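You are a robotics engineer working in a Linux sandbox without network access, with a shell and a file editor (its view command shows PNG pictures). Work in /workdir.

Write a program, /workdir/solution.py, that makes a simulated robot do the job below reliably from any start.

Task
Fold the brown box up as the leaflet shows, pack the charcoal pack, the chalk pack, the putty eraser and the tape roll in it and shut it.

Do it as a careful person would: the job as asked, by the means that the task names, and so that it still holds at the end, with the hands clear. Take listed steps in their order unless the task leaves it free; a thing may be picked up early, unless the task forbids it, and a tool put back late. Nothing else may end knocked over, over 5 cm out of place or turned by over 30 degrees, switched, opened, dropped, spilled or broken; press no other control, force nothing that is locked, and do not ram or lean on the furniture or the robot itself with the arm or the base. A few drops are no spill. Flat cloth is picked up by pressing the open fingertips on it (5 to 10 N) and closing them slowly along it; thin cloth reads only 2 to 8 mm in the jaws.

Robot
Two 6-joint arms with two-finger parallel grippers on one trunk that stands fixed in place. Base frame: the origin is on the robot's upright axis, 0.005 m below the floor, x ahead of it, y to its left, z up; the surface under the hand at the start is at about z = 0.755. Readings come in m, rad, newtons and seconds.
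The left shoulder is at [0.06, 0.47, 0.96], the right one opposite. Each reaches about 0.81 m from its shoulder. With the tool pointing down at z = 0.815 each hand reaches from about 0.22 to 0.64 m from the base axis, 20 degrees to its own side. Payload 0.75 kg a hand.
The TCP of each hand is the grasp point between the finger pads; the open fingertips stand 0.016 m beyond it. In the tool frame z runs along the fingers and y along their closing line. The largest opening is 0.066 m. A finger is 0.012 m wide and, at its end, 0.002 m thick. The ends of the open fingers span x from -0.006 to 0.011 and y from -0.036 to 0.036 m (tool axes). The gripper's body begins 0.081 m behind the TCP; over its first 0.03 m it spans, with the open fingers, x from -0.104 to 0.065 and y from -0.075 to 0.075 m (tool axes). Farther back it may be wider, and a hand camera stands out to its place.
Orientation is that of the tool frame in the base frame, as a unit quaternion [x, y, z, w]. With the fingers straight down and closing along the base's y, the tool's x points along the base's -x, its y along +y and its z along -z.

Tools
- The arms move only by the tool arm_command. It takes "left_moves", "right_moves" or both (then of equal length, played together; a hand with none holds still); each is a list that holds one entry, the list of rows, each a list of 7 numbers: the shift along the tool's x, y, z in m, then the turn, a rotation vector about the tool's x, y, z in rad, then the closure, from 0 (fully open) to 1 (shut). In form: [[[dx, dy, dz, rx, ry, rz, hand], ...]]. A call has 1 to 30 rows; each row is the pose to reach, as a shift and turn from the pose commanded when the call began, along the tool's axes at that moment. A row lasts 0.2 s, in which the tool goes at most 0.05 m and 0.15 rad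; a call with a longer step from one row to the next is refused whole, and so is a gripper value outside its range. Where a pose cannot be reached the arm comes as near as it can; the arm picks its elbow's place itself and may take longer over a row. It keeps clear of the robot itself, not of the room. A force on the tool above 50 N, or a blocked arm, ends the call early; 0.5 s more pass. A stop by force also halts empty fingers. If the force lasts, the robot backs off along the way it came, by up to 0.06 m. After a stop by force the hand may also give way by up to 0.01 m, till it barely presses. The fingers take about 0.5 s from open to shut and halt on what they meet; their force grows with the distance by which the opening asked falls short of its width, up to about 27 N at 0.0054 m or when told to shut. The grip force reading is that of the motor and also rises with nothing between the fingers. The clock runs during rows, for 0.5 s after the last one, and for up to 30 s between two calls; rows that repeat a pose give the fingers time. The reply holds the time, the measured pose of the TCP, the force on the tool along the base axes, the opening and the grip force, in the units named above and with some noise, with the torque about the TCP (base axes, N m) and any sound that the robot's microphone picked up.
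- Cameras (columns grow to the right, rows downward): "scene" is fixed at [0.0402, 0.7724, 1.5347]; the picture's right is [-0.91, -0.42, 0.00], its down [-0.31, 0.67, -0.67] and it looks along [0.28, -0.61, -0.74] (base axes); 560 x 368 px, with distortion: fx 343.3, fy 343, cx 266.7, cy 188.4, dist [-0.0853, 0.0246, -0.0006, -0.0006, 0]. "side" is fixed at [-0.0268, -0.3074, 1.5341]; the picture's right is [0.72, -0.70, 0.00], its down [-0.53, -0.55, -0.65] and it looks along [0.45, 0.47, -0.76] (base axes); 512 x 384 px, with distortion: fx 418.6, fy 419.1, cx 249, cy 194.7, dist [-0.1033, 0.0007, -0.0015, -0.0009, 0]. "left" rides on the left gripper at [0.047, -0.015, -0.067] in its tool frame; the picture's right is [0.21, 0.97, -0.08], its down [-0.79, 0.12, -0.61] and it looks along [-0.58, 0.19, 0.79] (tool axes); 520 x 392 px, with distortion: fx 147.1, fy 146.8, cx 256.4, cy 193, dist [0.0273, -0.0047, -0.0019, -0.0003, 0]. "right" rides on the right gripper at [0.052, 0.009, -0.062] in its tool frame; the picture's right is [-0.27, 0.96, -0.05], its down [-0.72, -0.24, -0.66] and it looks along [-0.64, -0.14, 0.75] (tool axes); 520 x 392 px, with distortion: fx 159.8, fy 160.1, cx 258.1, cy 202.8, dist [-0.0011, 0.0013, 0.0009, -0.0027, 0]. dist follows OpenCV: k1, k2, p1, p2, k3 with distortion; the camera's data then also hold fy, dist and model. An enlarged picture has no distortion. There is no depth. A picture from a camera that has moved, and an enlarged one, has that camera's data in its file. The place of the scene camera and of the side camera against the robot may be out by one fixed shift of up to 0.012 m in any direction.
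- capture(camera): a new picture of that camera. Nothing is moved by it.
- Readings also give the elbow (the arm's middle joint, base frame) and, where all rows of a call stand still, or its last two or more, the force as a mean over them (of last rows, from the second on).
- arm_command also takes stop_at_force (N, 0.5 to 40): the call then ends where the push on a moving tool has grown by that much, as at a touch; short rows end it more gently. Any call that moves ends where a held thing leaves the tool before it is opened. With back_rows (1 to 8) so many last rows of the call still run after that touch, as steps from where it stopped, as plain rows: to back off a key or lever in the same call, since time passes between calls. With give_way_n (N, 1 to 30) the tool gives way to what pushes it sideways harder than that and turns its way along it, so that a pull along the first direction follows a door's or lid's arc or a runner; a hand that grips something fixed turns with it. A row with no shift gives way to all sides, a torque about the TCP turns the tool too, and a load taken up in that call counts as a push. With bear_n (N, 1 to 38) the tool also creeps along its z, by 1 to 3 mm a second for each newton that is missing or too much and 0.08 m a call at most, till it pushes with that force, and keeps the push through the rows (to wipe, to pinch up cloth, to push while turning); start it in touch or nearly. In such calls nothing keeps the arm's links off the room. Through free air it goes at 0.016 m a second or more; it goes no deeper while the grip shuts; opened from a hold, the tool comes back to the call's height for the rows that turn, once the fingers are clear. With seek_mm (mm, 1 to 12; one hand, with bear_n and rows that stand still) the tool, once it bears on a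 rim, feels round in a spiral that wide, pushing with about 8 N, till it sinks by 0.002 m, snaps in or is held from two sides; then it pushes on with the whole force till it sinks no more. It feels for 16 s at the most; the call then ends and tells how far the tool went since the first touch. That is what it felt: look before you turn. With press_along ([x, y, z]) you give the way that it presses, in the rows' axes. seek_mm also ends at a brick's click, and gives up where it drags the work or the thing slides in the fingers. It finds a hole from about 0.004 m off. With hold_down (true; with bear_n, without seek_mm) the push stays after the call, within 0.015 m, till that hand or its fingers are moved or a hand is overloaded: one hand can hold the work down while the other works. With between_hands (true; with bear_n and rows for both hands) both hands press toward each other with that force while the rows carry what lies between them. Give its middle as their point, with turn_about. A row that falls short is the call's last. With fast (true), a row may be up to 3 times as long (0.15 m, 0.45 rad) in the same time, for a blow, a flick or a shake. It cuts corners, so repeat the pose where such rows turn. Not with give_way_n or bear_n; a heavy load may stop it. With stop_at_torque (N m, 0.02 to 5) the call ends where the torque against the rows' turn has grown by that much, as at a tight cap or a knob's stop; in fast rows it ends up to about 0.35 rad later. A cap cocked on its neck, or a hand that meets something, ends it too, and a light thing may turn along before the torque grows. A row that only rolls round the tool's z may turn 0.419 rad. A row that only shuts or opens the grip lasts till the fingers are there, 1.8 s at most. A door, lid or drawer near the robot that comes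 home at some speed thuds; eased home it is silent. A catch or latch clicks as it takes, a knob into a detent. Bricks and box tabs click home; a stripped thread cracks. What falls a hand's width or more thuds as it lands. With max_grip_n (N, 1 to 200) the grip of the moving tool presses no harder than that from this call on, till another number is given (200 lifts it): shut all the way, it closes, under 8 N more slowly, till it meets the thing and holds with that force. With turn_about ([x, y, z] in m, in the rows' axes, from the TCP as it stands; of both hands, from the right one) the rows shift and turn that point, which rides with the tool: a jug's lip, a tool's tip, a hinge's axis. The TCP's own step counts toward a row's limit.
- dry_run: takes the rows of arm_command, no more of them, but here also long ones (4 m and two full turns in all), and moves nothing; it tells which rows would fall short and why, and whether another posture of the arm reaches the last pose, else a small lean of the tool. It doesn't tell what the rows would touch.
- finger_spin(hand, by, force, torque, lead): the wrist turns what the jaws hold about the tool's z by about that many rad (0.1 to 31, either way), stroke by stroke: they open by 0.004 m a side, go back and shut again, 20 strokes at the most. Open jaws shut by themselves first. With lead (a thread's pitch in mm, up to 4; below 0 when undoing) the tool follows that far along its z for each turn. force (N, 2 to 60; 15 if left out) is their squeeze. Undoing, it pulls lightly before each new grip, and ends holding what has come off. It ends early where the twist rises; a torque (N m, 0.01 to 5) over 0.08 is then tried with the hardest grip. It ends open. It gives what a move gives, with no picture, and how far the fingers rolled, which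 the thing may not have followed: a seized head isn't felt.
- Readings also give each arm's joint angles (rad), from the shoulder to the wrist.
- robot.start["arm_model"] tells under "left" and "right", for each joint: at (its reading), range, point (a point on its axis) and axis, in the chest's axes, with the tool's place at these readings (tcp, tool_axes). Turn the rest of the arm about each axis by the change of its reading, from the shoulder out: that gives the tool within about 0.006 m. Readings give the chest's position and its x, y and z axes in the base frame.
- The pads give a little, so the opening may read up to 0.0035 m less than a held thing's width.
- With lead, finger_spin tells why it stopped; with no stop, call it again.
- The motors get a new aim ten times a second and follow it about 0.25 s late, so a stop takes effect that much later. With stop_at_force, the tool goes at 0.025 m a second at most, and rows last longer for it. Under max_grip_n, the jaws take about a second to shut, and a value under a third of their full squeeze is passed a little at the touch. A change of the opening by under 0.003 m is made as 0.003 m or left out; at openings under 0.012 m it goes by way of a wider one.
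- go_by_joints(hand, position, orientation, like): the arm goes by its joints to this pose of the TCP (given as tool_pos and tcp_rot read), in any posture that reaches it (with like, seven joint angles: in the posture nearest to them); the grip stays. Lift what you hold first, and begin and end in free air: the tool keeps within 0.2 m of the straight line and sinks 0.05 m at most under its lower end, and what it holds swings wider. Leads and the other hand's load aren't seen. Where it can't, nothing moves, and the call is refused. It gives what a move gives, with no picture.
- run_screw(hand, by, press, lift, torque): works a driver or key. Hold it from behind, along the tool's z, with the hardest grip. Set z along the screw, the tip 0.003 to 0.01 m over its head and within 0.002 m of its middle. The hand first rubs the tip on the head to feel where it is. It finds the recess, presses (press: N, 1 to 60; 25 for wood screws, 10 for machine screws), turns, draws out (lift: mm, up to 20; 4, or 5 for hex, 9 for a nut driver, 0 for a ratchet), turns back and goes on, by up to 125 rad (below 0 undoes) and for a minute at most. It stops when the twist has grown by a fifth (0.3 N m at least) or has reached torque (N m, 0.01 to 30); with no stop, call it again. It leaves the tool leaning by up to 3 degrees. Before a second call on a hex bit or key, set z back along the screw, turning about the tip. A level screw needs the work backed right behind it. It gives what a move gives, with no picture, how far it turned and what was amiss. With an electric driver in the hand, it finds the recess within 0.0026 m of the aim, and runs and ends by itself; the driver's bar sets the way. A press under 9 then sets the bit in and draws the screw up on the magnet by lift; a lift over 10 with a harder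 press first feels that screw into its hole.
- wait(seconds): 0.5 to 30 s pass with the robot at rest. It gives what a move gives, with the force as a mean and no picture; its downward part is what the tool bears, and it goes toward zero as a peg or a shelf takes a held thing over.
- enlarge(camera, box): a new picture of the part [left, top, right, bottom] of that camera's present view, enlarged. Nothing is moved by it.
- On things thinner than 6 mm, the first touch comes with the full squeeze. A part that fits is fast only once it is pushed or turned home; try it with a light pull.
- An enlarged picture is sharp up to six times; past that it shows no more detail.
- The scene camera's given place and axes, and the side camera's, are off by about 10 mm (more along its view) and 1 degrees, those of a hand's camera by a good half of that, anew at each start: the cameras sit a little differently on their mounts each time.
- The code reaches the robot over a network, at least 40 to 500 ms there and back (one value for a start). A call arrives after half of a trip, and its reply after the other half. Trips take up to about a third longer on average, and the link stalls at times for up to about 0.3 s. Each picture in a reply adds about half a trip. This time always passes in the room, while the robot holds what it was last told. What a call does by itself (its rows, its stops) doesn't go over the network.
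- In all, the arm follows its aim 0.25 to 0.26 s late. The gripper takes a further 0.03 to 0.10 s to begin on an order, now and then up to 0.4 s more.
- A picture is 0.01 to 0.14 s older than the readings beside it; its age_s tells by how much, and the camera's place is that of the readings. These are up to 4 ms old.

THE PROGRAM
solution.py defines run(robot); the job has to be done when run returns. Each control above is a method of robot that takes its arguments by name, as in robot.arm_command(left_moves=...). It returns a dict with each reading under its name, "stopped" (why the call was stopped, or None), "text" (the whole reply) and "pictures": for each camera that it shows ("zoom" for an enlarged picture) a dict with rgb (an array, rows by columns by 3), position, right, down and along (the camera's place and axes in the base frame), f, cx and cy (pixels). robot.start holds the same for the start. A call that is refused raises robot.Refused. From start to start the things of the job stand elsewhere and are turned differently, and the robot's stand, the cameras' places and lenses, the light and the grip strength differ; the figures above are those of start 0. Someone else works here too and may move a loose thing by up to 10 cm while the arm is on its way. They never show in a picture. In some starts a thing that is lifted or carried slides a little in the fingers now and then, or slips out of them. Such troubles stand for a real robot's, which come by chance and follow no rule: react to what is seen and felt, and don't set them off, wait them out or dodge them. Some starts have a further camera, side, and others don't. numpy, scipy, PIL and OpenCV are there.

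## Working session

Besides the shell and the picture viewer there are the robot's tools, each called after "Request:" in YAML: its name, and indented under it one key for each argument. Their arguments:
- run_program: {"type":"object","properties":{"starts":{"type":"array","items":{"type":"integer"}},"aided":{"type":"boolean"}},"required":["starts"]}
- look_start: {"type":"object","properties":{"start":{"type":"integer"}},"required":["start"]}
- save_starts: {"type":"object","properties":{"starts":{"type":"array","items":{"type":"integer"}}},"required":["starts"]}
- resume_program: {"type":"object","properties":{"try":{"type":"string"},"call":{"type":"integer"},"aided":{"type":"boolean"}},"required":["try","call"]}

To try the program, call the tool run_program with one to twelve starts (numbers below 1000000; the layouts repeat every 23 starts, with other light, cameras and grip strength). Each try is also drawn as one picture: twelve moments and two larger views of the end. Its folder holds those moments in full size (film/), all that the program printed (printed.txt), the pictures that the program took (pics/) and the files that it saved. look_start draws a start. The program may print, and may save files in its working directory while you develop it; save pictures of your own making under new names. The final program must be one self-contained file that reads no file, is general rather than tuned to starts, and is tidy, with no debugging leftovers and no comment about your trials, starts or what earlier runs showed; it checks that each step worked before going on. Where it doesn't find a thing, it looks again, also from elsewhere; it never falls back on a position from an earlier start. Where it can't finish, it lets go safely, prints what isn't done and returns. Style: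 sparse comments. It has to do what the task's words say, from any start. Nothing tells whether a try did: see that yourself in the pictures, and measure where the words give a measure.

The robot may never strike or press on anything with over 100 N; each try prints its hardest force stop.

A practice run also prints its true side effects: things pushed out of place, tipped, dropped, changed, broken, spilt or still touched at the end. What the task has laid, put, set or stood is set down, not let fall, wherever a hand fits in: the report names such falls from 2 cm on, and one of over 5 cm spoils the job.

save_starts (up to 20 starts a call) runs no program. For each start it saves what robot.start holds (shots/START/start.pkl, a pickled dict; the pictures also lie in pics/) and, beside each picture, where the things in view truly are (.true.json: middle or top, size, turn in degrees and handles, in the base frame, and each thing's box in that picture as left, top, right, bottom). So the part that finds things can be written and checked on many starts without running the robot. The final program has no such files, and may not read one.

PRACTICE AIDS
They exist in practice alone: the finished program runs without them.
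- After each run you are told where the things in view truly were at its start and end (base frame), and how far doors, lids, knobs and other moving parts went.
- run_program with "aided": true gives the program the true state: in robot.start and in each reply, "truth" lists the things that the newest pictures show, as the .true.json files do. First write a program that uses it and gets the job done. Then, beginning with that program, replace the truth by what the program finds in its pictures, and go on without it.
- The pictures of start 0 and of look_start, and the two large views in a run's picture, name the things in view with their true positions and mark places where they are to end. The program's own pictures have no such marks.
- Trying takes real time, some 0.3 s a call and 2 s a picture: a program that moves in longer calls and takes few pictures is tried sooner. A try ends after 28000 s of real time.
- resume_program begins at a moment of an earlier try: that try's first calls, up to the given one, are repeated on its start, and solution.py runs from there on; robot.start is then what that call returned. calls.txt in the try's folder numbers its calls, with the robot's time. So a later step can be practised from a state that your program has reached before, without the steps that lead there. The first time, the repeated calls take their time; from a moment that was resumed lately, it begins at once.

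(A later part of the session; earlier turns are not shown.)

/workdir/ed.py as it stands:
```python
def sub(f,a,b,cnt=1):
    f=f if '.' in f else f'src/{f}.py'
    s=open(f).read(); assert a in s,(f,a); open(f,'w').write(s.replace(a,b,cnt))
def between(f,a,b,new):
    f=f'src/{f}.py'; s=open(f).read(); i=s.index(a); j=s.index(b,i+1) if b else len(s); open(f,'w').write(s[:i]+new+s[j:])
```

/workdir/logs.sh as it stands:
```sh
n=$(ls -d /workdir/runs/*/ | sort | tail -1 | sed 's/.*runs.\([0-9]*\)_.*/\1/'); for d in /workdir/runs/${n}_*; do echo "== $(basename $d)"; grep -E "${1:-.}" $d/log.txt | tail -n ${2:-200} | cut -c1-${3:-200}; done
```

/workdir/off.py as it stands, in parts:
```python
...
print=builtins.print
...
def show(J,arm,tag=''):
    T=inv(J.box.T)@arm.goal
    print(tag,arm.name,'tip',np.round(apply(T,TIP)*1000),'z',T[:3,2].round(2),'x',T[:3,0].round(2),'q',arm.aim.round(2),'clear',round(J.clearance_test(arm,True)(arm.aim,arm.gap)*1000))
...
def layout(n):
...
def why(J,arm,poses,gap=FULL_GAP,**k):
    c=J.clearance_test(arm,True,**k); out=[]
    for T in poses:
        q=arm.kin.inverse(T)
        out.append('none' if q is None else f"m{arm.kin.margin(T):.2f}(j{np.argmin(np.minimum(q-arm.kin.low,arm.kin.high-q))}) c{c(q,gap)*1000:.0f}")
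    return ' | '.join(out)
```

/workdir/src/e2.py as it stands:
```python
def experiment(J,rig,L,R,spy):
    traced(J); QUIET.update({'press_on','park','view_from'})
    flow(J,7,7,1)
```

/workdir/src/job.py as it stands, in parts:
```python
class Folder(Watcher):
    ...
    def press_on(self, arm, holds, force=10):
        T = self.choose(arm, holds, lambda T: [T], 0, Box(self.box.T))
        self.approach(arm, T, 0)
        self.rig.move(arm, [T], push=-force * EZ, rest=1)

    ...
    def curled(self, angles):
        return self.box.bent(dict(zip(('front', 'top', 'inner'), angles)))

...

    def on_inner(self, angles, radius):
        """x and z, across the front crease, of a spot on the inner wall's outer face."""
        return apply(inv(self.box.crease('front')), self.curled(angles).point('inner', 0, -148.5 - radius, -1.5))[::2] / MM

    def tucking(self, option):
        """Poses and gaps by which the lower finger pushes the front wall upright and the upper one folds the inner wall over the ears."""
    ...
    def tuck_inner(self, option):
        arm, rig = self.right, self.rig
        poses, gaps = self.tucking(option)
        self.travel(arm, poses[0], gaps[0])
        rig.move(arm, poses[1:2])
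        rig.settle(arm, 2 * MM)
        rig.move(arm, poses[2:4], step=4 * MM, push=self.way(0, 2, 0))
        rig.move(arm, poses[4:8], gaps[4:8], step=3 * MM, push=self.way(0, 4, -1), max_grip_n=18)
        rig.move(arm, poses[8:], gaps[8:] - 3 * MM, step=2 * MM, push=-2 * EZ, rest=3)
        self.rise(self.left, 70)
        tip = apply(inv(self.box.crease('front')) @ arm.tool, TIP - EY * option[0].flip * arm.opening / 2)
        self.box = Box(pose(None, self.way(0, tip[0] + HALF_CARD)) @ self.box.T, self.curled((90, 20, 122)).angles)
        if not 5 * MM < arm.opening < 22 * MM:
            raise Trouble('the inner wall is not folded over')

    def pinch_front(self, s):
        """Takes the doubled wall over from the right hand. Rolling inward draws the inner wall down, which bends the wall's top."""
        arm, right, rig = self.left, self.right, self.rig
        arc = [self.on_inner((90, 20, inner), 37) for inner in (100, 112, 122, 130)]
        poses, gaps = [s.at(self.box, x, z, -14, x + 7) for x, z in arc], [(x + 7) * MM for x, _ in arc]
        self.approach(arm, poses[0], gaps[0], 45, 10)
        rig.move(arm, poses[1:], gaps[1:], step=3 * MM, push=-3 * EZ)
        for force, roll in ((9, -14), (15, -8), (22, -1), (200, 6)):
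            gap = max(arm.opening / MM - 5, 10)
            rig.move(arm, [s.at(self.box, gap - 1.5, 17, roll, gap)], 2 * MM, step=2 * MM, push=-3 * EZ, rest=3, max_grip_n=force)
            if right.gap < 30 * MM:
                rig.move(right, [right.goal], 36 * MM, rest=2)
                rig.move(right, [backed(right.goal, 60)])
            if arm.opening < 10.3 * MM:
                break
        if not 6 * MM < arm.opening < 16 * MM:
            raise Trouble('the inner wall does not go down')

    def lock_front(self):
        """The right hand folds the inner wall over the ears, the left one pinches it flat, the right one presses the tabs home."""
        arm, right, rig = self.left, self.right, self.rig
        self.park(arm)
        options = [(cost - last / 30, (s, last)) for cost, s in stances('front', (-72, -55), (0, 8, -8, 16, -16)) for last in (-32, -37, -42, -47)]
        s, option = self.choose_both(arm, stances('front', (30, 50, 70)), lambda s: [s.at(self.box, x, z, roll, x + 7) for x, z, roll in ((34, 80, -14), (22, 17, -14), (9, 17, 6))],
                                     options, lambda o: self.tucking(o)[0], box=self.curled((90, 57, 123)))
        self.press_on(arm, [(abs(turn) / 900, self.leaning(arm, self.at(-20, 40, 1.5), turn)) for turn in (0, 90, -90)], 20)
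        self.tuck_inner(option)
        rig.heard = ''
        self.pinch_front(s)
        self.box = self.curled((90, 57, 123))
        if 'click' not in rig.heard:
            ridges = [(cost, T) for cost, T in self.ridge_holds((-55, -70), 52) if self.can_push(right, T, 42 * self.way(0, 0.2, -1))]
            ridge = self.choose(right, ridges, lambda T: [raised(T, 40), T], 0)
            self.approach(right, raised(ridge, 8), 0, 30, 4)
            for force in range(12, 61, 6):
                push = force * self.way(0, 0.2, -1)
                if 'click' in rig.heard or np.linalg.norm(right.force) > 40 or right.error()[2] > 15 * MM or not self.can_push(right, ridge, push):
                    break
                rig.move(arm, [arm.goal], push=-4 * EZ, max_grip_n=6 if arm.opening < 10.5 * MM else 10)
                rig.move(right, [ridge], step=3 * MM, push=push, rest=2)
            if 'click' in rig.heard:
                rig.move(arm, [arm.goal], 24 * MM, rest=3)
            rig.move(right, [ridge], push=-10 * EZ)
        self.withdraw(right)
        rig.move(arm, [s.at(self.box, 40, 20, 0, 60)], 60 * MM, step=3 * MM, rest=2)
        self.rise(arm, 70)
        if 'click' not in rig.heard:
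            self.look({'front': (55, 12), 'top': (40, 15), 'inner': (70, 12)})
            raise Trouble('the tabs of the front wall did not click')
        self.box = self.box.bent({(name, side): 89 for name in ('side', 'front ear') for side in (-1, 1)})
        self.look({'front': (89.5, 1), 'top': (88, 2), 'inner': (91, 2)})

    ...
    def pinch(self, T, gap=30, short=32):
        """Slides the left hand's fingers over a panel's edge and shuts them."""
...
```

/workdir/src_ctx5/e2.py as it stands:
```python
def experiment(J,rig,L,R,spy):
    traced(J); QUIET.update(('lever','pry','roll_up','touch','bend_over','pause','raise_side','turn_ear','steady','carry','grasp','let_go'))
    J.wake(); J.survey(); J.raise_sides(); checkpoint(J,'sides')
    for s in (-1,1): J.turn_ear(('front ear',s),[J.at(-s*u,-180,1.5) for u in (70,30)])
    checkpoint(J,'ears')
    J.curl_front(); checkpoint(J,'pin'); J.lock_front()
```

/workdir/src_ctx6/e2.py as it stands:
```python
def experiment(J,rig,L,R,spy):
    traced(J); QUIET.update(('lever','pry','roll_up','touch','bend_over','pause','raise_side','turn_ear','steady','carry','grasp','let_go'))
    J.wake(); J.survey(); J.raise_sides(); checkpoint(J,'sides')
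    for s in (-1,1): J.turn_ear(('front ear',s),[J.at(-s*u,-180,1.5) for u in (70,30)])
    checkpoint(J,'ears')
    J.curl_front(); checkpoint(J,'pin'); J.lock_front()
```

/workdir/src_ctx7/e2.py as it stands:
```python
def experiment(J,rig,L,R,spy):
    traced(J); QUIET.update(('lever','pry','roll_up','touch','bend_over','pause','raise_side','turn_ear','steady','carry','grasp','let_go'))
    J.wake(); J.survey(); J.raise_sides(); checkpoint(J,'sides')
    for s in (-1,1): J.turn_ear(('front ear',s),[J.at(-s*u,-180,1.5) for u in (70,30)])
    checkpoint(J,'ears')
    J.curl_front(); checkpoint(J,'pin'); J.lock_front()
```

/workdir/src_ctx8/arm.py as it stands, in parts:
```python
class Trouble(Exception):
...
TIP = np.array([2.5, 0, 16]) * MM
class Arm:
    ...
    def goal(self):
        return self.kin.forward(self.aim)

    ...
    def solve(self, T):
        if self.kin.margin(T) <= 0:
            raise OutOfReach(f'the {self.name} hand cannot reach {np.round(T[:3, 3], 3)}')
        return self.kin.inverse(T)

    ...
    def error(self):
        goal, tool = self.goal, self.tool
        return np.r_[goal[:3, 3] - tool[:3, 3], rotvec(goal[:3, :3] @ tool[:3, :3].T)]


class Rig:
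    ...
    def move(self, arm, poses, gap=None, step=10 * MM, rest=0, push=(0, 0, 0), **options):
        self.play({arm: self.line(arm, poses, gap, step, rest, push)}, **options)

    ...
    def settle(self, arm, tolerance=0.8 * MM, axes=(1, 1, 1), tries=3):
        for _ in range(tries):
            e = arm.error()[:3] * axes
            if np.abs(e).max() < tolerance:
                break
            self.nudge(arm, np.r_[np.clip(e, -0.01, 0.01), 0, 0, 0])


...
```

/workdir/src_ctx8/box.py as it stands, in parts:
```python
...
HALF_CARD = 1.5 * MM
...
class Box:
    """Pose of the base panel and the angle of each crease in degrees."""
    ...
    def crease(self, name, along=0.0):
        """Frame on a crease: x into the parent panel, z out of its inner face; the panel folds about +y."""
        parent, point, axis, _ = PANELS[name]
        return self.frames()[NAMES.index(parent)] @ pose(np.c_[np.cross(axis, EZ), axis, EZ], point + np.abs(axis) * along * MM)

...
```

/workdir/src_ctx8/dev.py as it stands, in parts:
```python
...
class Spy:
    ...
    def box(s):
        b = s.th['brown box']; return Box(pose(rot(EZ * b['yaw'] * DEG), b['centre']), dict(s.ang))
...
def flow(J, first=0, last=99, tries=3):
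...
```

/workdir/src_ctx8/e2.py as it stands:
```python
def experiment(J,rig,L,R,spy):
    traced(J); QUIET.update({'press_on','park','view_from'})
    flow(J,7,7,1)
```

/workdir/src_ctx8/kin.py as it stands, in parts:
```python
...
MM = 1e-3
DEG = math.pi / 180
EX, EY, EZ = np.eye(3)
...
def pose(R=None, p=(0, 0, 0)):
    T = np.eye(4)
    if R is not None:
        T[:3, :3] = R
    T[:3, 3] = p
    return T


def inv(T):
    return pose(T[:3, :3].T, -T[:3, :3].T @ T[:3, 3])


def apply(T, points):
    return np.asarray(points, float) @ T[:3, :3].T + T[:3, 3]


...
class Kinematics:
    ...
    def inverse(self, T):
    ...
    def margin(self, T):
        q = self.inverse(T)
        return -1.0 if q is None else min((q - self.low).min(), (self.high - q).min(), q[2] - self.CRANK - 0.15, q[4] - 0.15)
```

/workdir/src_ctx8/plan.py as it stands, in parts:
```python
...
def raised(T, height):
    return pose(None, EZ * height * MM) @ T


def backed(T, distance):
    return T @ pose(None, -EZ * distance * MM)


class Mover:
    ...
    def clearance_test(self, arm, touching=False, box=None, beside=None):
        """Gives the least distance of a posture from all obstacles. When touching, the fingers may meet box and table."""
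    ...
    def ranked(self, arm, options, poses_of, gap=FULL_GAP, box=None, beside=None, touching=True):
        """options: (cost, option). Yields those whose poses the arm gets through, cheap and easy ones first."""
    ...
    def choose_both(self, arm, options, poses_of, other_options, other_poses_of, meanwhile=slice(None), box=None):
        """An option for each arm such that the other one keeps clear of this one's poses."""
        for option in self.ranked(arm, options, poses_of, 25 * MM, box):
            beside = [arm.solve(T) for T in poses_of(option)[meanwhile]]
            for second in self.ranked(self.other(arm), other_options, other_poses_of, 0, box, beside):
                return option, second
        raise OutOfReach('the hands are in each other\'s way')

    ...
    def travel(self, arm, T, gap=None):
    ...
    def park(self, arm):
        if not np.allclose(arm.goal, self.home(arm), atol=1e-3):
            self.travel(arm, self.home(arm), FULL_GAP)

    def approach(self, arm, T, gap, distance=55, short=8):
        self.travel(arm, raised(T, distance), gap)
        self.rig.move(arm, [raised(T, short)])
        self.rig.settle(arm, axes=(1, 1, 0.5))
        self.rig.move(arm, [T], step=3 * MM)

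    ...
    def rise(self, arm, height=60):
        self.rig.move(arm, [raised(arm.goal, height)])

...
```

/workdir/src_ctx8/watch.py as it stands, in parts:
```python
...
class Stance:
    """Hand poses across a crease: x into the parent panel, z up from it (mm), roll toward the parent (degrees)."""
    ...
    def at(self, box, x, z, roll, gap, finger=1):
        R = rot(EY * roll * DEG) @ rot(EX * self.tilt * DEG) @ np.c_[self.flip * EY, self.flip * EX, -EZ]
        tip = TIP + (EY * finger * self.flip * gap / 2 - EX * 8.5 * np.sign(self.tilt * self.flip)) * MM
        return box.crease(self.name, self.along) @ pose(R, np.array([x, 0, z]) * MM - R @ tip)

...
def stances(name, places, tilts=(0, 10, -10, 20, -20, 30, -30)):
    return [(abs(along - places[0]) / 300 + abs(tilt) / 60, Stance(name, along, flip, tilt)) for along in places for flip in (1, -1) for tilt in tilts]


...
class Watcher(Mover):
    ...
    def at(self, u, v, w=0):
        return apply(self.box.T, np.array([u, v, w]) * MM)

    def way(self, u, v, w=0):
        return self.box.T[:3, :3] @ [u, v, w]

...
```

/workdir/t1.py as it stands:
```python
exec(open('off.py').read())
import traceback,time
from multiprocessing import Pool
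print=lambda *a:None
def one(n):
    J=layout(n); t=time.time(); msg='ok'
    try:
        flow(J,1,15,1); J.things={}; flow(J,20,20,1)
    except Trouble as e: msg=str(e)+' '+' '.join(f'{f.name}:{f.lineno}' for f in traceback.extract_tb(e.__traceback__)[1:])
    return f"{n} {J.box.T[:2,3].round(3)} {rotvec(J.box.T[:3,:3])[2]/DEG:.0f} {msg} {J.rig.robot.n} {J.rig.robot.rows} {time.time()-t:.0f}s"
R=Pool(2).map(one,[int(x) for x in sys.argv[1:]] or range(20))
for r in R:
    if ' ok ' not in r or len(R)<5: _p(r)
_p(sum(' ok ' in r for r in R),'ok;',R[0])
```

Request:
resume_program:
  try: "058_start6"
  call: 389
  aided: true

```text
start 6: the program ran to its end; ended at 901 s after 48 calls; force stops 0; side effects: none; picture: runs/061_start6/film.png
truly, at the start (base frame, m): brown box middle [0.417, 0.099, 0.752], turned 24.0 degrees; charcoal pack middle [0.599, -0.155, 0.767], turned 78.0 degrees; brown box inside top [0.416, 0.101, 0.754], turned 24.0 degrees; chalk pack middle [0.49, -0.16, 0.768], turned 119.0 degrees; putty eraser middle [0.409, -0.18, 0.768], turned 42.0 degrees; tape roll middle [0.334, -0.19, 0.768], turned -109.0 degrees; brown box left side middle [0.313, 0.053, 0.752], turned to 0.0 degrees (shut 90.0, open 0.0); brown box left back ear middle [0.265, 0.161, 0.752], turned to 0.0 degrees (shut 90.0, open 0.0); brown box back wall middle [0.368, 0.208, 0.752], turned to -0.0 degrees (shut 90.0, open 0.0); brown box left front ear middle [0.363, -0.059, 0.752], turned to -0.0 degrees (shut 90.0, open 0.0); brown box front wall middle [0.466, -0.01, 0.752], turned to -0.0 degrees (shut 90.0, open 0.0); brown box right side middle [0.521, 0.146, 0.752], turned to 0.0 degrees (shut 90.0, open 0.0); brown box left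 lid wing middle [0.225, 0.272, 0.752], turned to 0.0 degrees (shut 90.0, open 0.0); brown box right back ear middle [0.472, 0.254, 0.752], turned to 0.0 degrees (shut 90.0, open 0.0); brown box lid middle [0.322, 0.312, 0.752], turned to -0.0 degrees (shut 90.0, open 0.0); brown box wall top middle [0.476, -0.033, 0.752], turned to -0.0 degrees (shut 90.0, open 0.0)
truly, at the end (base frame, m): brown box middle [0.4, 0.239, 0.753], turned 2.0 degrees; charcoal pack middle [0.599, -0.155, 0.767], turned 78.0 degrees; brown box inside top [0.4, 0.241, 0.754], turned 2.0 degrees; chalk pack middle [0.49, -0.16, 0.768], turned 119.0 degrees; putty eraser middle [0.409, -0.18, 0.768], turned 42.0 degrees; tape roll middle [0.334, -0.19, 0.768], turned -109.0 degrees; brown box wall top middle [0.403, 0.146, 0.798], turned to 89.1 degrees (shut 90.0, open 0.0); brown box inner wall middle [0.403, 0.15, 0.775], turned to 90.0 degrees (shut 90.0, open 0.0); brown box front wall middle [0.403, 0.142, 0.775], turned to 89.4 degrees (shut 90.0, open 0.0); brown box left front ear middle [0.34, 0.143, 0.775], turned to 89.6 degrees (shut 90.0, open 0.0); brown box right front ear middle [0.466, 0.148, 0.775], turned to 89.6 degrees (shut 90.0, open 0.0); brown box left side middle [0.308, 0.236, 0.775], turned to 89.3 degrees (shut 90.0, open 0.0); brown box right side middle [0.491, 0.243, 0.775], turned to 89.3 degrees (shut 90.0, open 0.0); brown box left back ear middle [0.303, 0.354, 0.775], turned to -1.1 degrees (shut 90.0, open 0.0); brown box back wall middle [0.395, 0.358, 0.753], turned to -0.0 degrees (shut 90.0, open 0.0); brown box right back ear middle [0.487, 0.361, 0.775], turned to -1.1 degrees (shut 90.0, open 0.0)
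truly, parts that move: brown box left side turns from 90 (shut) to 0 (open) degrees: 0 at the start, 0 to 89.3 on the way, 89.3 at the end; brown box left back ear turns from 90 (shut) to 0 (open) degrees: 0 at the start, -1.1 to 0 on the way, -1.1 at the end; brown box back wall turns from 90 (shut) to 0 (open) degrees: -0 at the start, -0.7 to -0 on the way, -0 at the end; brown box left front ear turns from 90 (shut) to 0 (open) degrees: -0 at the start, -0 to 106.5 on the way, 89.6 at the end; brown box front wall turns from 90 (shut) to 0 (open) degrees: -0 at the start, -0 to 92.9 on the way, 89.4 at the end; brown box right side turns from 90 (shut) to 0 (open) degrees: 0 at the start, 0 to 89.3 on the way, 89.3 at the end; brown box left lid wing turns from 90 (shut) to 0 (open) degrees: 0 at the start, 0 to 0.5 on the way, 0.5 at the end; brown box right back ear turns from 90 (shut) to 0 (open) degrees: 0 at the start, -1.1 to 0 on the way, -1.1 at the end
```

```bash
cd /workdir && ./logs.sh . 60 170
```

```text
== 061_start6
#397 tuck_inner:4 r e[-1,-3,0] g0 [-63.1,-100.8,44.3] F[-7,-15,7] o65.7 box [400,235,752] 2 t0 front=48 inner=65 s-=81 fe-=86 s+=81 fe+=87
#398 tuck_inner:5 r e[0,-1,0] g0 [-63.5,-102.6,44.3] F[8,17,-12] o65.7 box [400,235,752] 2 t0 
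#399 tuck_inner:6 r e[7,-2,3] g1 [-70.5,-85.7,52.1] F[-7,-17,7] o65.9 box [400,235,752] 2 t0 front=79
#400 tuck_inner:7 r e[13,-6,1] g2 [-76.9,-78.9,38.6] F[-13,-28,5] o33.6 box [399,238,752] 0 t0 front=93 top=4 inner=85 s-=80 fe-=106 fe+=108
#401 tuck_inner:8 r e[1,-3,-12] g2 [-64.4,-90.4,45.9] F[7,16,-1] o9.9 box [399,238,752] 0 t0 front=89 inner=97 fe-=90 fe+=89
  #406 ! stopped in row 4 (right hand): the held thing left the tool; the commanded pose is now the measured one
#408 pinch_front:6 l e[-2,0,-12] g14 [64.3,-88.8,29.7] F[-19,19,15] o32.1 box [403,237,753] -1 t0 top=13 inner=112 s-=83 s+=83
#409 pinch_front:9 l e[-3,3,-14] g8 [65.1,-87.8,28.6] F[-6,3,2] o29.6 box [404,239,753] -1 t0 inner=118
#410 pinch_front:11 r e[-1,-3,-13] g0 [-62.7,-93.9,46.5] F[-5,-10,-1] o35.9 box [404,240,753] -1 t0 
#411 pinch_front:12 r e[2,-3,0] g0 [-73.7,-130.6,80.8] F[11,19,-9] o35.9 box [404,242,752] -1 t0 inner=122 s-=84 s+=84
#412 pinch_front:9 l e[-4,0,-9] g14 [65.6,-87.7,25.8] F[-1,1,0] o19.3 box [403,243,753] 0 t0 top=22 inner=128 s-=87 s+=87
#413 pinch_front:9 l e[-2,0,-6] g22 [63.9,-91.6,23.8] F[19,-13,-1] o8.2 box [399,242,753] 2 t0 front=91 top=57 inner=122
#418 lock_front:20 l e[-2,0,-5] g22 [63.7,-91.4,23.5] F[16,-13,5] o8.2 box [398,242,753] 2 t0 top=59
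#419 lock_front:21 r e[4,1,5] g5 [-50.3,-77.3,47.0] F[-4,-13,16] o0.0 box [398,242,753] 1 t0 inner=120
#420 lock_front:20 l e[-2,0,-5] g22 [63.6,-91.3,23.4] F[17,-12,6] o8.2 box [398,242,753] 1 t0 
#421 lock_front:21 r e[3,1,6] g4 [-49.8,-77.0,46.8] F[8,5,17] o0.0 box [399,242,753] 1 t0 
#422 lock_front:20 l e[-2,0,-5] g22 [63.7,-91.1,23.1] F[15,-11,4] o8.2 box [399,242,753] 1 t0 
#423 lock_front:21 r e[3,1,6] g4 [-49.7,-77.4,46.5] F[4,-3,25] o0.0 box [398,242,753] 1 t0 top=61
#424 lock_front:20 l e[-2,0,-5] g22 [63.4,-91.4,23.0] F[14,-11,4] o8.2 box [398,242,753] 1 t0 inner=118
  #425 ! heard: click, click
#425 lock_front:21 r e[5,1,8] g5 [-51.4,-77.6,44.3] F[7,6,28] o0.0 box [397,241,753] 1 t0 top=82 inner=98 s-=89 s+=89
#426 lock_front:23 l e[0,0,-5] g0 [61.2,-90.5,22.9] F[2,-3,-4] o24.1 box [393,241,753] 1 t0 top=90 inner=90
#427 lock_front:24 r e[-2,6,8] g5 [-44.9,-82.6,44.4] F[-8,-13,8] o0.0 box [400,239,753] 2 t0 
#430 lock_front:26 l e[1,0,2] g0 [60.5,-86.1,19.3] F[21,-17,-7] o59.6 box [400,239,753] 2 t0 
#437 LOOK [395,241] 2 d[1,0] a0.90 front=89(-0) top=89(+1) inner=90(+3)
CHECKPOINT 07 call 437
CHECKPOINT end call 437
```

```bash
cd /workdir && PYTHONPATH=. python3 - <<'E'
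from ed import *
sub('job',"""        rig.move(arm, poses[2:4], step=4 * MM, push=self.way(0, 2, 0))
        rig.move(arm, poses[4:8], gaps[4:8], step=3 * MM, push=self.way(0, 4, -1), max_grip_n=18)
        rig.move(arm, poses[8:], gaps[8:] - 3 * MM, step=2 * MM, push=-2 * EZ, rest=3)
""","""        rig.move(arm, poses[2:6], gaps[2:6], step=4 * MM, push=self.way(0, 1.5, 0), max_grip_n=18)
        rig.move(arm, poses[6:8], gaps[6:8], step=3 * MM, push=self.way(0, 1.5, -4))
        rig.move(arm, poses[8:], gaps[8:] - 3 * MM, step=2 * MM, push=-8 * EZ, rest=2)
        self.sink(arm, 11, 17)
""")
sub('job',"""        rig.move(arm, poses[1:], gaps[1:], step=3 * MM, push=-3 * EZ)
""","""        rig.move(arm, poses[1:], gaps[1:], step=3 * MM, push=-2 * EZ)
        self.sink(arm, 5, 11)
""")
sub('job',"""    def on_inner(self""","""    def sink(self, arm, least, most):
        \"\"\"Pushes down harder and harder till the hand has got to its goal.\"\"\"
        for force in range(least, most + 1, 3):
            if arm.error()[2] < -3 * MM:
                self.rig.move(arm, [arm.goal], push=-force * EZ, rest=1)

    def on_inner(self""")
sub('job',"""                rig.move(arm, [arm.goal], push=-4 * EZ, max_grip_n=6 if arm.opening < 10.5 * MM else 10)
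""","")
sub('job',"""            raise Trouble('the inner wall does not go down')
""","""            raise Trouble('the inner wall does not go down')
        rig.move(arm, [arm.goal], push=-4 * EZ, rest=1, max_grip_n=6 if arm.opening < 10.5 * MM else 11)
""")
E
python3 build.py src/e2.py runs/058_start1/ck_06.txt
```

```text
(no output)
```

Request:
resume_program:
  try: "058_start1"
  call: 322
  aided: true

```text
start 1: the program ran to its end; ended at 862 s after 49 calls; force stops 0; side effects: none; picture: runs/062_start1/film.png
truly, at the start (base frame, m): brown box middle [0.39, 0.204, 0.743], turned -23.0 degrees; charcoal pack middle [0.594, -0.037, 0.758], turned -93.0 degrees; brown box inside top [0.391, 0.206, 0.745], turned -23.0 degrees; chalk pack middle [0.522, -0.057, 0.758], turned -110.0 degrees; putty eraser middle [0.447, -0.047, 0.759], turned 168.0 degrees; tape roll middle [0.366, -0.045, 0.759], turned 157.0 degrees; narrow green board middle [0.483, -0.052, 0.746], turned -82.0 degrees; red drape middle [0.463, -0.298, 0.76], its own corners [[0.43, -0.287, 0.742], [0.393, -0.362, 0.759], [0.545, -0.347, 0.742], [0.474, -0.208, 0.742]], 28% lying open; brown box left side middle [0.285, 0.249, 0.743], turned to 0.0 degrees (shut 90.0, open 0.0); brown box right front ear middle [0.447, 0.048, 0.743], turned to -0.0 degrees (shut 90.0, open 0.0); brown box inner wall middle [0.323, 0.047, 0.743], turned to 0.0 degrees (shut 90.0, open 0.0); brown box back wall middle [0.437, 0.314, 0.743], turned to -0.0 degrees (shut 90.0, open 0.0); brown box left back ear middle [0.332, 0.358, 0.743], turned to 0.0 degrees (shut 90.0, open 0.0); brown box front wall middle [0.344, 0.095, 0.743], turned to -0.0 degrees (shut 90.0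, open 0.0); brown box left front ear middle [0.238, 0.137, 0.743], turned to -0.0 degrees (shut 90.0, open 0.0); brown box wall top middle [0.333, 0.071, 0.743], turned to 0.0 degrees (shut 90.0, open 0.0)
truly, at the end (base frame, m): brown box middle [0.4, 0.243, 0.743], turned -2.0 degrees; charcoal pack middle [0.594, -0.037, 0.758], turned -93.0 degrees; brown box inside top [0.4, 0.244, 0.745], turned -2.0 degrees; chalk pack middle [0.522, -0.058, 0.758], turned -110.0 degrees; putty eraser middle [0.447, -0.047, 0.759], turned 168.0 degrees; tape roll middle [0.366, -0.046, 0.759], turned 157.0 degrees; brown box wall top middle [0.397, 0.149, 0.788], turned to 85.3 degrees (shut 90.0, open 0.0); brown box inner wall middle [0.397, 0.153, 0.767], turned to 93.8 degrees (shut 90.0, open 0.0); brown box front wall middle [0.397, 0.146, 0.766], turned to 89.4 degrees (shut 90.0, open 0.0); brown box left front ear middle [0.334, 0.151, 0.766], turned to 89.6 degrees (shut 90.0, open 0.0); brown box right front ear middle [0.46, 0.147, 0.766], turned to 89.6 degrees (shut 90.0, open 0.0); brown box left side middle [0.308, 0.245, 0.766], turned to 89.0 degrees (shut 90.0, open 0.0); brown box right side middle [0.492, 0.24, 0.766], turned to 89.0 degrees (shut 90.0, open 0.0); brown box left back ear middle [0.311, 0.364, 0.766], turned to -1.2 degrees (shut 90.0, open 0.0); brown box back wall middle [0.403, 0.362, 0.743], turned to -0.1 degrees (shut 90.0, open 0.0); brown box right back ear middle [0.495, 0.359, 0.766], turned to -1.0 degrees (shut 90.0, open 0.0)
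truly, parts that move: brown box left side turns from 90 (shut) to 0 (open) degrees: 0 at the start, 0 to 89 on the way, 89 at the end; brown box right front ear turns from 90 (shut) to 0 (open) degrees: -0 at the start, -0 to 91 on the way, 89.6 at the end; brown box inner wall turns from 90 (shut) to 0 (open) degrees: 0 at the start, 0 to 126.9 on the way, 93.8 at the end; brown box back wall turns from 90 (shut) to 0 (open) degrees: -0 at the start, -2.8 to 0.4 on the way, -0.1 at the end; brown box left back ear turns from 90 (shut) to 0 (open) degrees: 0 at the start, -1.2 to 0 on the way, -1.2 at the end; brown box front wall turns from 90 (shut) to 0 (open) degrees: -0 at the start, -0 to 90.6 on the way, 89.4 at the end; brown box left front ear turns from 90 (shut) to 0 (open) degrees: -0 at the start, -0 to 93.3 on the way, 89.6 at the end; brown box wall top turns from 90 (shut) to 0 (open) degrees: 0 at the start, 0 to 86.2 on the way, 85.3 at the end
```

```bash
cd /workdir && ./logs.sh . 60 170
```

```text
== 062_start1
#331 tuck_inner:4 r e[-1,1,0] g0 [-63.0,-105.2,43.7] F[-6,-13,8] o65.5 box [402,244,743] -1 t0 front=46 top=9 inner=61 s-=76 fe-=88 s+=81 fe+=87
#332 tuck_inner:6 r e[4,-2,0] g0 [-68.1,-83.0,46.8] F[-8,-17,9] o43.2 box [402,245,743] -1 t0 front=91 fe-=93 fe+=91
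#333 tuck_inner:7 r e[4,-1,-2] g3 [-67.9,-83.6,41.7] F[-7,-18,11] o34.3 box [402,245,743] -1 t0 inner=84 s-=78 fe-=91
#334 tuck_inner:8 r e[5,-3,-10] g14 [-68.4,-90.9,43.9] F[6,15,6] o18.5 box [402,245,743] -1 t0 front=88 top=11 inner=96 s-=80 fe-=89 fe+=89
#335 sink:4 r e[5,-2,-10] g15 [-68.4,-91.5,43.8] F[-2,5,12] o17.3 box [402,245,743] -1 t0 inner=99
#336 sink:4 r e[5,-2,-10] g15 [-68.5,-91.9,43.7] F[11,29,15] o17.3 box [402,245,743] -1 t0 
#337 sink:4 r e[5,-1,-10] g15 [-68.4,-92.8,43.4] F[7,20,16] o17.3 box [402,244,743] -1 t0 top=13
#345 pinch_front:6 l e[0,-1,0] g0 [62.0,-88.1,18.5] F[-22,19,6] o29.3 box [401,242,757] -1 t8 front=90 top=23 inner=127 s-=86 s+=86
#346 pinch_front:10 l e[-1,2,-3] g8 [62.6,-87.6,18.1] F[25,-22,0] o22.1 box [402,241,758] -2 t9 top=26 back=-2
#347 pinch_front:12 r e[-2,-1,-5] g0 [-61.4,-88.0,39.1] F[-2,-4,-5] o35.8 box [404,243,747] -2 t2 top=28
#348 pinch_front:13 r e[0,-1,0] g0 [-71.5,-124.2,80.5] F[9,21,-6] o35.8 box [404,243,747] -2 t2 
#349 pinch_front:10 l e[-2,0,0] g11 [63.1,-90.2,17.1] F[19,-16,0] o17.3 box [403,240,745] -1 t1 top=36
#350 pinch_front:10 l e[0,0,3] g14 [61.6,-91.4,15.7] F[23,-17,0] o10.8 box [402,242,746] -2 t1 top=51 inner=123
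#351 pinch_front:10 l e[1,-1,3] g21 [61.1,-92.0,16.4] F[22,-15,-1] o8.9 box [401,242,744] -1 t0 top=59 inner=120 back=0
#352 pinch_front:18 l e[1,-1,3] g7 [60.8,-91.4,15.8] F[-2,1,0] o9.4 box [401,243,744] -2 t0 
#356 lock_front:20 r e[1,0,1] g14 [-71.4,-75.0,48.6] F[-5,-16,16] o0.0 box [402,244,744] -2 t0 
#357 lock_front:20 r e[1,0,1] g14 [-71.0,-74.2,48.5] F[12,12,14] o0.0 box [402,245,744] -2 t0 top=61 inner=118
#358 lock_front:20 r e[2,0,2] g14 [-71.3,-74.5,47.7] F[3,0,22] o0.0 box [402,244,744] -2 t1 top=70 inner=110 s-=88 s+=88
  #359 ! heard: click, click
#359 lock_front:20 r e[2,0,3] g14 [-71.6,-74.9,46.4] F[5,2,28] o0.0 box [402,244,745] -2 t1 top=82 inner=98
#360 lock_front:22 l e[-1,0,1] g0 [62.3,-92.5,18.4] F[-3,3,-9] o24.0 box [400,243,743] -2 t0 top=86 inner=94
#361 lock_front:23 r e[1,2,3] g14 [-70.9,-77.1,46.3] F[-9,-12,6] o0.0 box [400,243,743] -2 t0 
#364 lock_front:25 l e[-1,1,1] g0 [62.9,-87.0,20.6] F[-14,10,3] o59.5 box [400,243,743] -2 t0 
#371 LOOK [401,241] -2 d[0,0] a0.83 front=89(+0) top=85(+3) inner=94(-3)
CHECKPOINT 07 call 371
CHECKPOINT end call 371
```

```bash
cd /workdir && PYTHONPATH=. python3 - <<'E'
from ed import *
between('job',"    def tucking(self, option):","    def pinch_front(self",'''    def tucking(self, option):
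        """Poses and gaps by which the lower finger pushes the front wall upright and the upper one folds the inner wall over the ears."""
        s, last = option
        front, top, inner = (self.box.angles[k] for k in ('front', 'top', 'inner'))
        gaps = [65] * 5
        poses = [s.at(self.box, -27 * math.cos(a * DEG) - 1.5, 27 * math.sin(a * DEG), -55, 65, -1) for a in (front - 12, front + 10, 75, 91)]
        for angle in np.linspace(inner, 132 - top, 6):
            x, z = self.on_inner((90, top, angle), 27)
            roll = min(-math.atan2(z - 27, x + 1.5) / DEG, last)
            gaps.append((x + 1.5) / math.cos(roll * DEG))
            poses.append(s.at(self.box, x, z, roll, gaps[-1]))
        return [backed(poses[0], 60)] + poses, np.array(gaps) * MM

    def tuck_inner(self, option):
        arm, rig = self.right, self.rig
        poses, gaps = self.tucking(option)
        self.travel(arm, poses[0], gaps[0])
        rig.move(arm, poses[1:2])
        rig.settle(arm, 2 * MM)
        rig.move(arm, poses[2:6], gaps[2:6], step=4 * MM, push=self.way(0, 1.5, 0), max_grip_n=12)
        rig.move(arm, poses[6:], gaps[6:], step=2 * MM, push=-6 * EZ, rest=1)
        self.sink(arm, 9, 15)
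        self.rise(self.left, 70)
        tip = apply(inv(self.box.crease('front')) @ arm.tool, TIP - EY * option[0].flip * arm.opening / 2)
        self.box = Box(pose(None, self.way(0, tip[0] + HALF_CARD)) @ self.box.T, self.curled((90, 18, 114)).angles)

''')
E
python3 build.py src/e2.py runs/058_start1/ck_06.txt
cat > a16.py <<'E'
exec(open('off.py').read())
for n in (7,13,0):
    J=layout(n); flow(J,1,6,1); J.park(J.left)
    options = [(cost - last / 30, (s, last)) for cost, s in stances('front', (-72, -55), (0, 8, -8, 16, -16)) for last in (-32, -37, -42, -47)]
    ok=list(J.ranked(J.right,options,lambda o:J.tucking(o)[0],0,J.curled((90,57,123))))
    print(n,J.box.T[:3,3],[(o[0].along,o[0].flip,o[0].tilt,o[1]) for o in ok][:8])
    if not ok:
      for f in (1,-1):
        o=(Stance('front',-72,f,0),-47); P=J.tucking(o)[0]
        print(f,[round(J.right.kin.margin(T),2) for T in P]); why(J,J.right,P,0,J.curled((90,57,123)))
E
sed -n '/^def why/,$p' off.py; python3 a16.py
```

```text
def why(J,arm,poses,gap=FULL_GAP,**k):
    c=J.clearance_test(arm,True,**k); out=[]
    for T in poses:
        q=arm.kin.inverse(T)
        out.append('none' if q is None else f"m{arm.kin.margin(T):.2f}(j{np.argmin(np.minimum(q-arm.kin.low,arm.kin.high-q))}) c{c(q,gap)*1000:.0f}")
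    return ' | '.join(out)
7 [0.415 0.265 0.755] [(-72, 1, 0, -42), (-72, 1, 0, -47), (-55, 1, 0, -42), (-55, 1, 0, -47), (-72, 1, 8, -47)]
13 [0.415 0.235 0.76 ] [(-72, 1, 0, -37), (-72, 1, 0, -32), (-55, 1, 0, -37), (-72, 1, 0, -42), (-55, 1, 0, -42), (-55, 1, 0, -32), (-55, 1, 0, -47), (-72, 1, 8, -37)]
0 [0.405 0.235 0.751] [(-72, 1, 0, -37), (-72, 1, 0, -32), (-72, 1, 0, -42), (-72, 1, 0, -47), (-55, 1, 0, -37), (-55, 1, -8, -32), (-55, 1, 0, -32), (-55, 1, 0, -42)]
```

```bash
cd /workdir && cat > a16.py <<'E'
exec(open('off.py').read())
for n in (7,13,0):
    J=layout(n); flow(J,1,6,1); J.park(J.left); B=J.curled((90,57,123))
    f=lambda s: [s.at(J.box, x, z, roll, x + 7) for x, z, roll in ((34, 80, -14), (22, 17, -14), (9, 17, 6))]
    for s in list(J.ranked(J.left,stances('front',(70,78)),f,0.025,B))[:9]:
        if s.along!=70: continue
        beside=[J.left.solve(T) for T in f(s)]; c=J.clearance_test(J.right,True,B,beside)
        print(n,s.along,s.flip,s.tilt,[[round(c(J.right.kin.inverse(T),0)*1000) for T in J.tucking((Stance('front',-72,1,t),-42))[0] if J.right.kin.margin(T)>0] for t in (0,8)])
    show(J,J.left); T=f(s)[0]; print(T[:3,0], J.tucking((Stance('front',-72,1,8),-42))[0][3][:3,:3].T)
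E
python3 a16.py
```

```text
7 70 1 0 [[37, -10, -13, -15, -17, -18, -17, -15, -17, -19, -21], [22, -24, -27, -29, -29, -31, -29, -28, -29, -29, -29]]
7 70 -1 0 [[21, -14, -17, -19, -21, -22, -22, -25, -25, -25, -26], [18, -28, -32, -33, -34, -35, -33, -32, -34, -34, -34]]
7 70 1 -10 [[33, -17, -19, -22, -24, -26, -25, -23, -24, -28, -30], [21, -31, -35, -36, -37, -40, -37, -35, -38, -38, -39]]
7 70 -1 -10 [[13, -19, -24, -29, -33, -29, -33, -34, -31, -31, -34], [11, -34, -37, -39, -40, -44, -40, -37, -41, -42, -43]]
7 70 1 -20 [[28, -21, -23, -25, -28, -32, -29, -32, -33, -34, -38], [17, -34, -36, -38, -39, -45, -39, -43, -41, -43, -45]]
 left tip [-157.   21.  335.] z [-0.  0. -1.] x [-1.   -0.09  0.  ] q [ 0.7  -0.3   1.73  0.    1.71  0.7 ] clear 238
[-0.929  0.164 -0.332] [[-0.996 -0.027  0.08 ]
 [ 0.05   0.571  0.819]
 [-0.068  0.82  -0.568]]
13 70 1 -10 [[33, -17, -19, -22, -24, -26, -25, -23, -24, -28, -30], [21, -31, -35, -36, -37, -40, -37, -35, -38, -38, -39]]
13 70 -1 -10 [[13, -19, -24, -29, -33, -29, -33, -34, -31, -31, -34], [11, -34, -37, -39, -40, -44, -40, -37, -41, -42, -43]]
13 70 -1 0 [[21, -14, -17, -19, -21, -22, -22, -25, -25, -25, -26], [18, -28, -32, -33, -34, -35, -33, -32, -34, -34, -34]]
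13 70 1 0 [[37, -10, -13, -15, -17, -18, -17, -15, -17, -19, -21], [22, -24, -27, -29, -29, -31, -29, -28, -29, -29, -29]]
13 70 1 -20 [[28, -21, -23, -25, -28, -32, -29, -32, -33, -34, -38], [17, -34, -36, -38, -39, -45, -39, -43, -41, -43, -45]]
13 70 -1 -20 [[3, -25, -34, -41, -48, -39, -45, -50, -50, -50, -47], [3, -32, -35, -42, -48, -42, -44, -49, -52, -52, -48]]
 left tip [-160.   51.  330.] z [-0.  0. -1.] x [-1.   -0.09  0.  ] q [ 0.7  -0.3   1.73  0.    1.71  0.7 ] clear 238
[-0.929  0.164 -0.332] [[-0.996 -0.027  0.08 ]
 [ 0.05   0.571  0.819]
 [-0.068  0.82  -0.568]]
0 70 1 -10 [[33, -17, -19, -22, -24, -26, -25, -23, -24, -28, -30], [21, -31, -35, -36, -37, -40, -37, -35, -38, -38, -39]]
0 70 -1 -10 [[13, -19, -24, -29, -33, -29, -33, -34, -31, -31, -34], [11, -34, -37, -39, -40, -44, -40, -37, -41, -42, -43]]
0 70 -1 0 [[21, -14, -17, -19, -21, -22, -22, -25, -25, -25, -26], [18, -28, -32, -33, -34, -35, -33, -32, -34, -34, -34]]
0 70 1 0 [[37, -10, -13, -15, -17, -18, -17, -15, -17, -19, -21], [22, -24, -27, -29, -29, -31, -29, -28, -29, -29, -29]]
0 70 1 -20 [[28, -21, -23, -25, -28, -32, -29, -32, -33, -34, -38], [17, -34, -36, -38, -39, -45, -39, -43, -41, -43, -45]]
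0 70 -1 -20 [[3, -25, -34, -41, -48, -39, -45, -50, -50, -50, -47], [3, -32, -35, -42, -48, -42, -44, -49, -52, -52, -48]]
 left tip [-145.   65.  339.] z [-0.  0. -1.] x [-1. -0.  0.] q [ 0.7  -0.3   1.73 -0.    1.71  0.7 ] clear 238
[-0.94   0.083 -0.332] [[-0.99  -0.114  0.08 ]
 [ 0.     0.574  0.819]
 [-0.139  0.811 -0.568]]
```

```bash
cd /workdir && PYTHONPATH=. python3 - <<'E'
from ed import *
sub('job',"self.on_inner((90, top, angle), 27)","self.on_inner((90, top, angle), 26)")
between('job',"    def pinch_front(self","            if right.gap < 30",'''    def pinching(self, option):
        s, roll = option
        arc = [self.on_inner((90, 20, inner), 37) for inner in (100, 112, 122, 130)]
        return [s.at(self.box, x, z, roll, x + 6) for x, z in arc] + [s.at(self.box, 9, 17, 8, 10)], [(x + 6) * MM for x, _ in arc]

    def pinch_front(self, option):
        """Takes the doubled wall over from the right hand. Rolling inward draws the inner wall down, which bends the wall's top."""
        arm, right, rig = self.left, self.right, self.rig
        poses, gaps = self.pinching(option)
        self.approach(arm, poses[0], gaps[0], 45, 10)
        rig.move(arm, poses[1:4], gaps[1:], step=3 * MM, push=-2 * EZ)
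        self.sink(arm, 5, 11)
        for force, roll in zip((9, 15, 22, 200), np.linspace(option[1], 8, 4)):
            gap = max(arm.opening / MM - 5, 10)
            rig.move(arm, [option[0].at(self.box, gap - 1.5, 17, roll, gap)], 2 * MM, step=2 * MM, push=-3 * EZ, rest=3, max_grip_n=force)
''')
sub('job',"""            if right.gap < 30 * MM:
                rig.move(right, [right.goal], 36 * MM, rest=2)
""","""            if force == 9:
                rig.move(right, [raised(right.goal, 6)], right.gap + 12 * MM, rest=1)
""")
between('job',"        s, option = self.choose_both(arm, stances('front', (30, 50, 70))","        self.press_on(arm, [(abs(turn)","""        pinch, tuck = self.choose_both(arm, [(cost + (roll + 14) / 15, (s, roll)) for cost, s in stances('front', (40, 56, 72), (0, 10, 20, -10)) for roll in (-14, -7, 0)],
                                       lambda o: self.pinching(o)[0], options, lambda o: self.tucking(o)[0], box=self.curled((90, 57, 123)))
""")
sub('job',"self.tuck_inner(option)","self.tuck_inner(tuck)")
sub('job',"self.pinch_front(s)","self.pinch_front(pinch)")
sub('job',"rig.move(arm, [s.at(self.box, 40, 20, 0, 60)]","rig.move(arm, [pinch[0].at(self.box, 40, 20, 0, 60)]")
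E
sed -i 's/flow(J,1,15,1); J.things={}; flow(J,20,20,1)/flow(J,1,int(os.environ.get("LAST",15)),1); J.things={}; "LAST" in os.environ or flow(J,20,20,1)/' t1.py; LAST=7 OMP_NUM_THREADS=1 python3 t1.py; python3 build.py src/e2.py runs/058_start1/ck_06.txt
```

```text
20 ok; 0 [0.405 0.234] 0 ok 179 1635 27s
```

Request:
resume_program:
  try: "058_start1"
  call: 322
  aided: true

```text
start 1: the program ran to its end; ended at 873 s after 48 calls; force stops 0; side effects: none; picture: runs/063_start1/film.png
truly, at the start (base frame, m): brown box middle [0.39, 0.204, 0.743], turned -23.0 degrees; charcoal pack middle [0.594, -0.037, 0.758], turned -93.0 degrees; brown box inside top [0.391, 0.206, 0.745], turned -23.0 degrees; chalk pack middle [0.522, -0.057, 0.758], turned -110.0 degrees; putty eraser middle [0.447, -0.047, 0.759], turned 168.0 degrees; tape roll middle [0.366, -0.045, 0.759], turned 157.0 degrees; narrow green board middle [0.483, -0.052, 0.746], turned -82.0 degrees; red drape middle [0.463, -0.298, 0.76], its own corners [[0.43, -0.287, 0.742], [0.393, -0.362, 0.759], [0.545, -0.347, 0.742], [0.474, -0.208, 0.742]], 28% lying open; brown box left side middle [0.285, 0.249, 0.743], turned to 0.0 degrees (shut 90.0, open 0.0); brown box right front ear middle [0.447, 0.048, 0.743], turned to -0.0 degrees (shut 90.0, open 0.0); brown box inner wall middle [0.323, 0.047, 0.743], turned to 0.0 degrees (shut 90.0, open 0.0); brown box back wall middle [0.437, 0.314, 0.743], turned to -0.0 degrees (shut 90.0, open 0.0); brown box left back ear middle [0.332, 0.358, 0.743], turned to 0.0 degrees (shut 90.0, open 0.0); brown box front wall middle [0.344, 0.095, 0.743], turned to -0.0 degrees (shut 90.0, open 0.0); brown box left front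 ear middle [0.238, 0.137, 0.743], turned to -0.0 degrees (shut 90.0, open 0.0); brown box wall top middle [0.333, 0.071, 0.743], turned to 0.0 degrees (shut 90.0, open 0.0)
truly, at the end (base frame, m): brown box middle [0.4, 0.248, 0.743], turned -1.0 degrees; charcoal pack middle [0.594, -0.037, 0.758], turned -93.0 degrees; brown box inside top [0.4, 0.249, 0.745], turned -1.0 degrees; chalk pack middle [0.522, -0.058, 0.758], turned -110.0 degrees; putty eraser middle [0.447, -0.047, 0.759], turned 168.0 degrees; tape roll middle [0.366, -0.046, 0.759], turned 157.0 degrees; brown box wall top middle [0.398, 0.154, 0.789], turned to 79.7 degrees (shut 90.0, open 0.0); brown box inner wall middle [0.398, 0.158, 0.767], turned to 99.2 degrees (shut 90.0, open 0.0); brown box front wall middle [0.398, 0.151, 0.766], turned to 89.4 degrees (shut 90.0, open 0.0); brown box left front ear middle [0.334, 0.156, 0.766], turned to 89.6 degrees (shut 90.0, open 0.0); brown box right front ear middle [0.461, 0.153, 0.766], turned to 89.6 degrees (shut 90.0, open 0.0); brown box left side middle [0.308, 0.25, 0.766], turned to 88.8 degrees (shut 90.0, open 0.0); brown box right side middle [0.492, 0.245, 0.766], turned to 88.8 degrees (shut 90.0, open 0.0); brown box left back ear middle [0.311, 0.368, 0.766], turned to -1.2 degrees (shut 90.0, open 0.0); brown box back wall middle [0.403, 0.367, 0.743], turned to -0.0 degrees (shut 90.0, open 0.0); brown box right back ear middle [0.496, 0.364, 0.766], turned to -1.0 degrees (shut 90.0, open 0.0)
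truly, parts that move: brown box left side turns from 90 (shut) to 0 (open) degrees: 0 at the start, 0 to 88.8 on the way, 88.8 at the end; brown box right front ear turns from 90 (shut) to 0 (open) degrees: -0 at the start, -0 to 90 on the way, 89.6 at the end; brown box inner wall turns from 90 (shut) to 0 (open) degrees: 0 at the start, 0 to 126.5 on the way, 99.2 at the end; brown box back wall turns from 90 (shut) to 0 (open) degrees: -0 at the start, -0.8 to -0 on the way, -0 at the end; brown box left back ear turns from 90 (shut) to 0 (open) degrees: 0 at the start, -1.2 to 0 on the way, -1.2 at the end; brown box front wall turns from 90 (shut) to 0 (open) degrees: -0 at the start, -0 to 90.7 on the way, 89.4 at the end; brown box left front ear turns from 90 (shut) to 0 (open) degrees: -0 at the start, -0 to 90 on the way, 89.6 at the end; brown box wall top turns from 90 (shut) to 0 (open) degrees: 0 at the start, 0 to 79.7 on the way, 79.7 at the end
```

```bash
cd /workdir && ./logs.sh . 60 170
```

```text
== 063_start1
#331 tuck_inner:4 r e[0,1,0] g0 [-63.7,-103.3,42.4] F[-6,-14,9] o65.5 box [402,244,743] -1 t0 front=46 top=9 inner=61 s-=76 fe-=88 s+=81 fe+=87
  #332 ! stopped in row 11 (right hand): the held thing left the tool; the commanded pose is now the measured one
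#333 tuck_inner:6 r e[4,1,5] g0 [-67.9,-87.0,40.5] F[-6,-13,10] o43.9 box [403,246,743] -1 t0 front=84 inner=77 fe+=88
#334 tuck_inner:7 r e[4,0,1] g3 [-67.6,-87.4,28.5] F[4,11,10] o28.3 box [403,246,743] -1 t0 front=90 top=17 inner=118 s-=84 fe-=90 s+=84
  #335 ! stopped in row 5 (right hand): the held thing left the tool; the commanded pose is now the measured one
  #341 ! stopped in row 7 (left hand): the held thing left the tool; the commanded pose is now the measured one
#342 pinch_front:5 l e[-3,-1,-4] g1 [66.3,-87.5,22.1] F[-6,6,8] o28.6 box [405,242,743] -2 t0 top=20 inner=120
#343 sink:4 l e[-3,0,0] g2 [66.6,-87.9,18.7] F[-20,18,10] o28.8 box [405,242,743] -2 t0 top=22
#344 pinch_front:9 l e[-2,0,-3] g8 [65.4,-86.6,18.2] F[-15,11,-3] o26.2 box [405,244,744] -3 t0 inner=125
#345 pinch_front:11 r e[-1,-8,-24] g0 [-62.8,-78.3,59.5] F[1,2,-7] o38.9 box [405,245,744] -3 t1 s-=86 s+=86
#346 pinch_front:12 r e[1,-7,-23] g0 [-72.3,-110.6,108.8] F[11,25,-4] o38.9 box [405,245,744] -3 t1 inner=126
#347 pinch_front:9 l e[-1,0,2] g11 [64.6,-88.1,15.3] F[23,-18,-4] o19.4 box [404,246,744] -3 t0 top=34 fe+=90
#348 pinch_front:9 l e[1,-1,4] g21 [62.5,-90.2,14.2] F[9,-8,-6] o9.6 box [400,247,744] -2 t0 top=53 inner=124
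#349 pinch_front:17 l e[1,-1,4] g7 [62.5,-90.1,14.2] F[22,-16,0] o10.1 box [400,247,743] -1 t0 top=55 inner=121
#356 lock_front:20 r e[2,0,2] g13 [-71.6,-74.4,50.6] F[-6,-16,16] o0.0 box [400,248,743] -2 t0 top=59 s-=88 s+=88
#357 lock_front:20 r e[2,0,2] g14 [-71.2,-74.0,49.7] F[-1,-12,21] o0.0 box [400,248,743] -2 t0 top=66 inner=114
  #358 ! heard: click, click
#358 lock_front:20 r e[2,-1,4] g13 [-71.4,-73.3,48.4] F[8,6,23] o0.0 box [400,248,743] -2 t0 top=80 inner=101
#359 lock_front:22 l e[1,-2,2] g0 [63.0,-89.1,16.9] F[4,-3,-8] o24.0 box [400,248,743] -2 t0 
#360 lock_front:23 r e[-5,2,2] g13 [-64.8,-76.8,50.4] F[1,3,3] o0.0 box [400,248,743] -1 t0 
#363 lock_front:25 l e[0,-1,2] g0 [63.9,-85.2,19.7] F[21,-15,-8] o60.2 box [400,248,743] -1 t0 
#370 LOOK [401,246] -1 d[0,0] a0.84 front=89(+0) top=80(+8) inner=99(-6)
CHECKPOINT 07 call 370
CHECKPOINT end call 370
```

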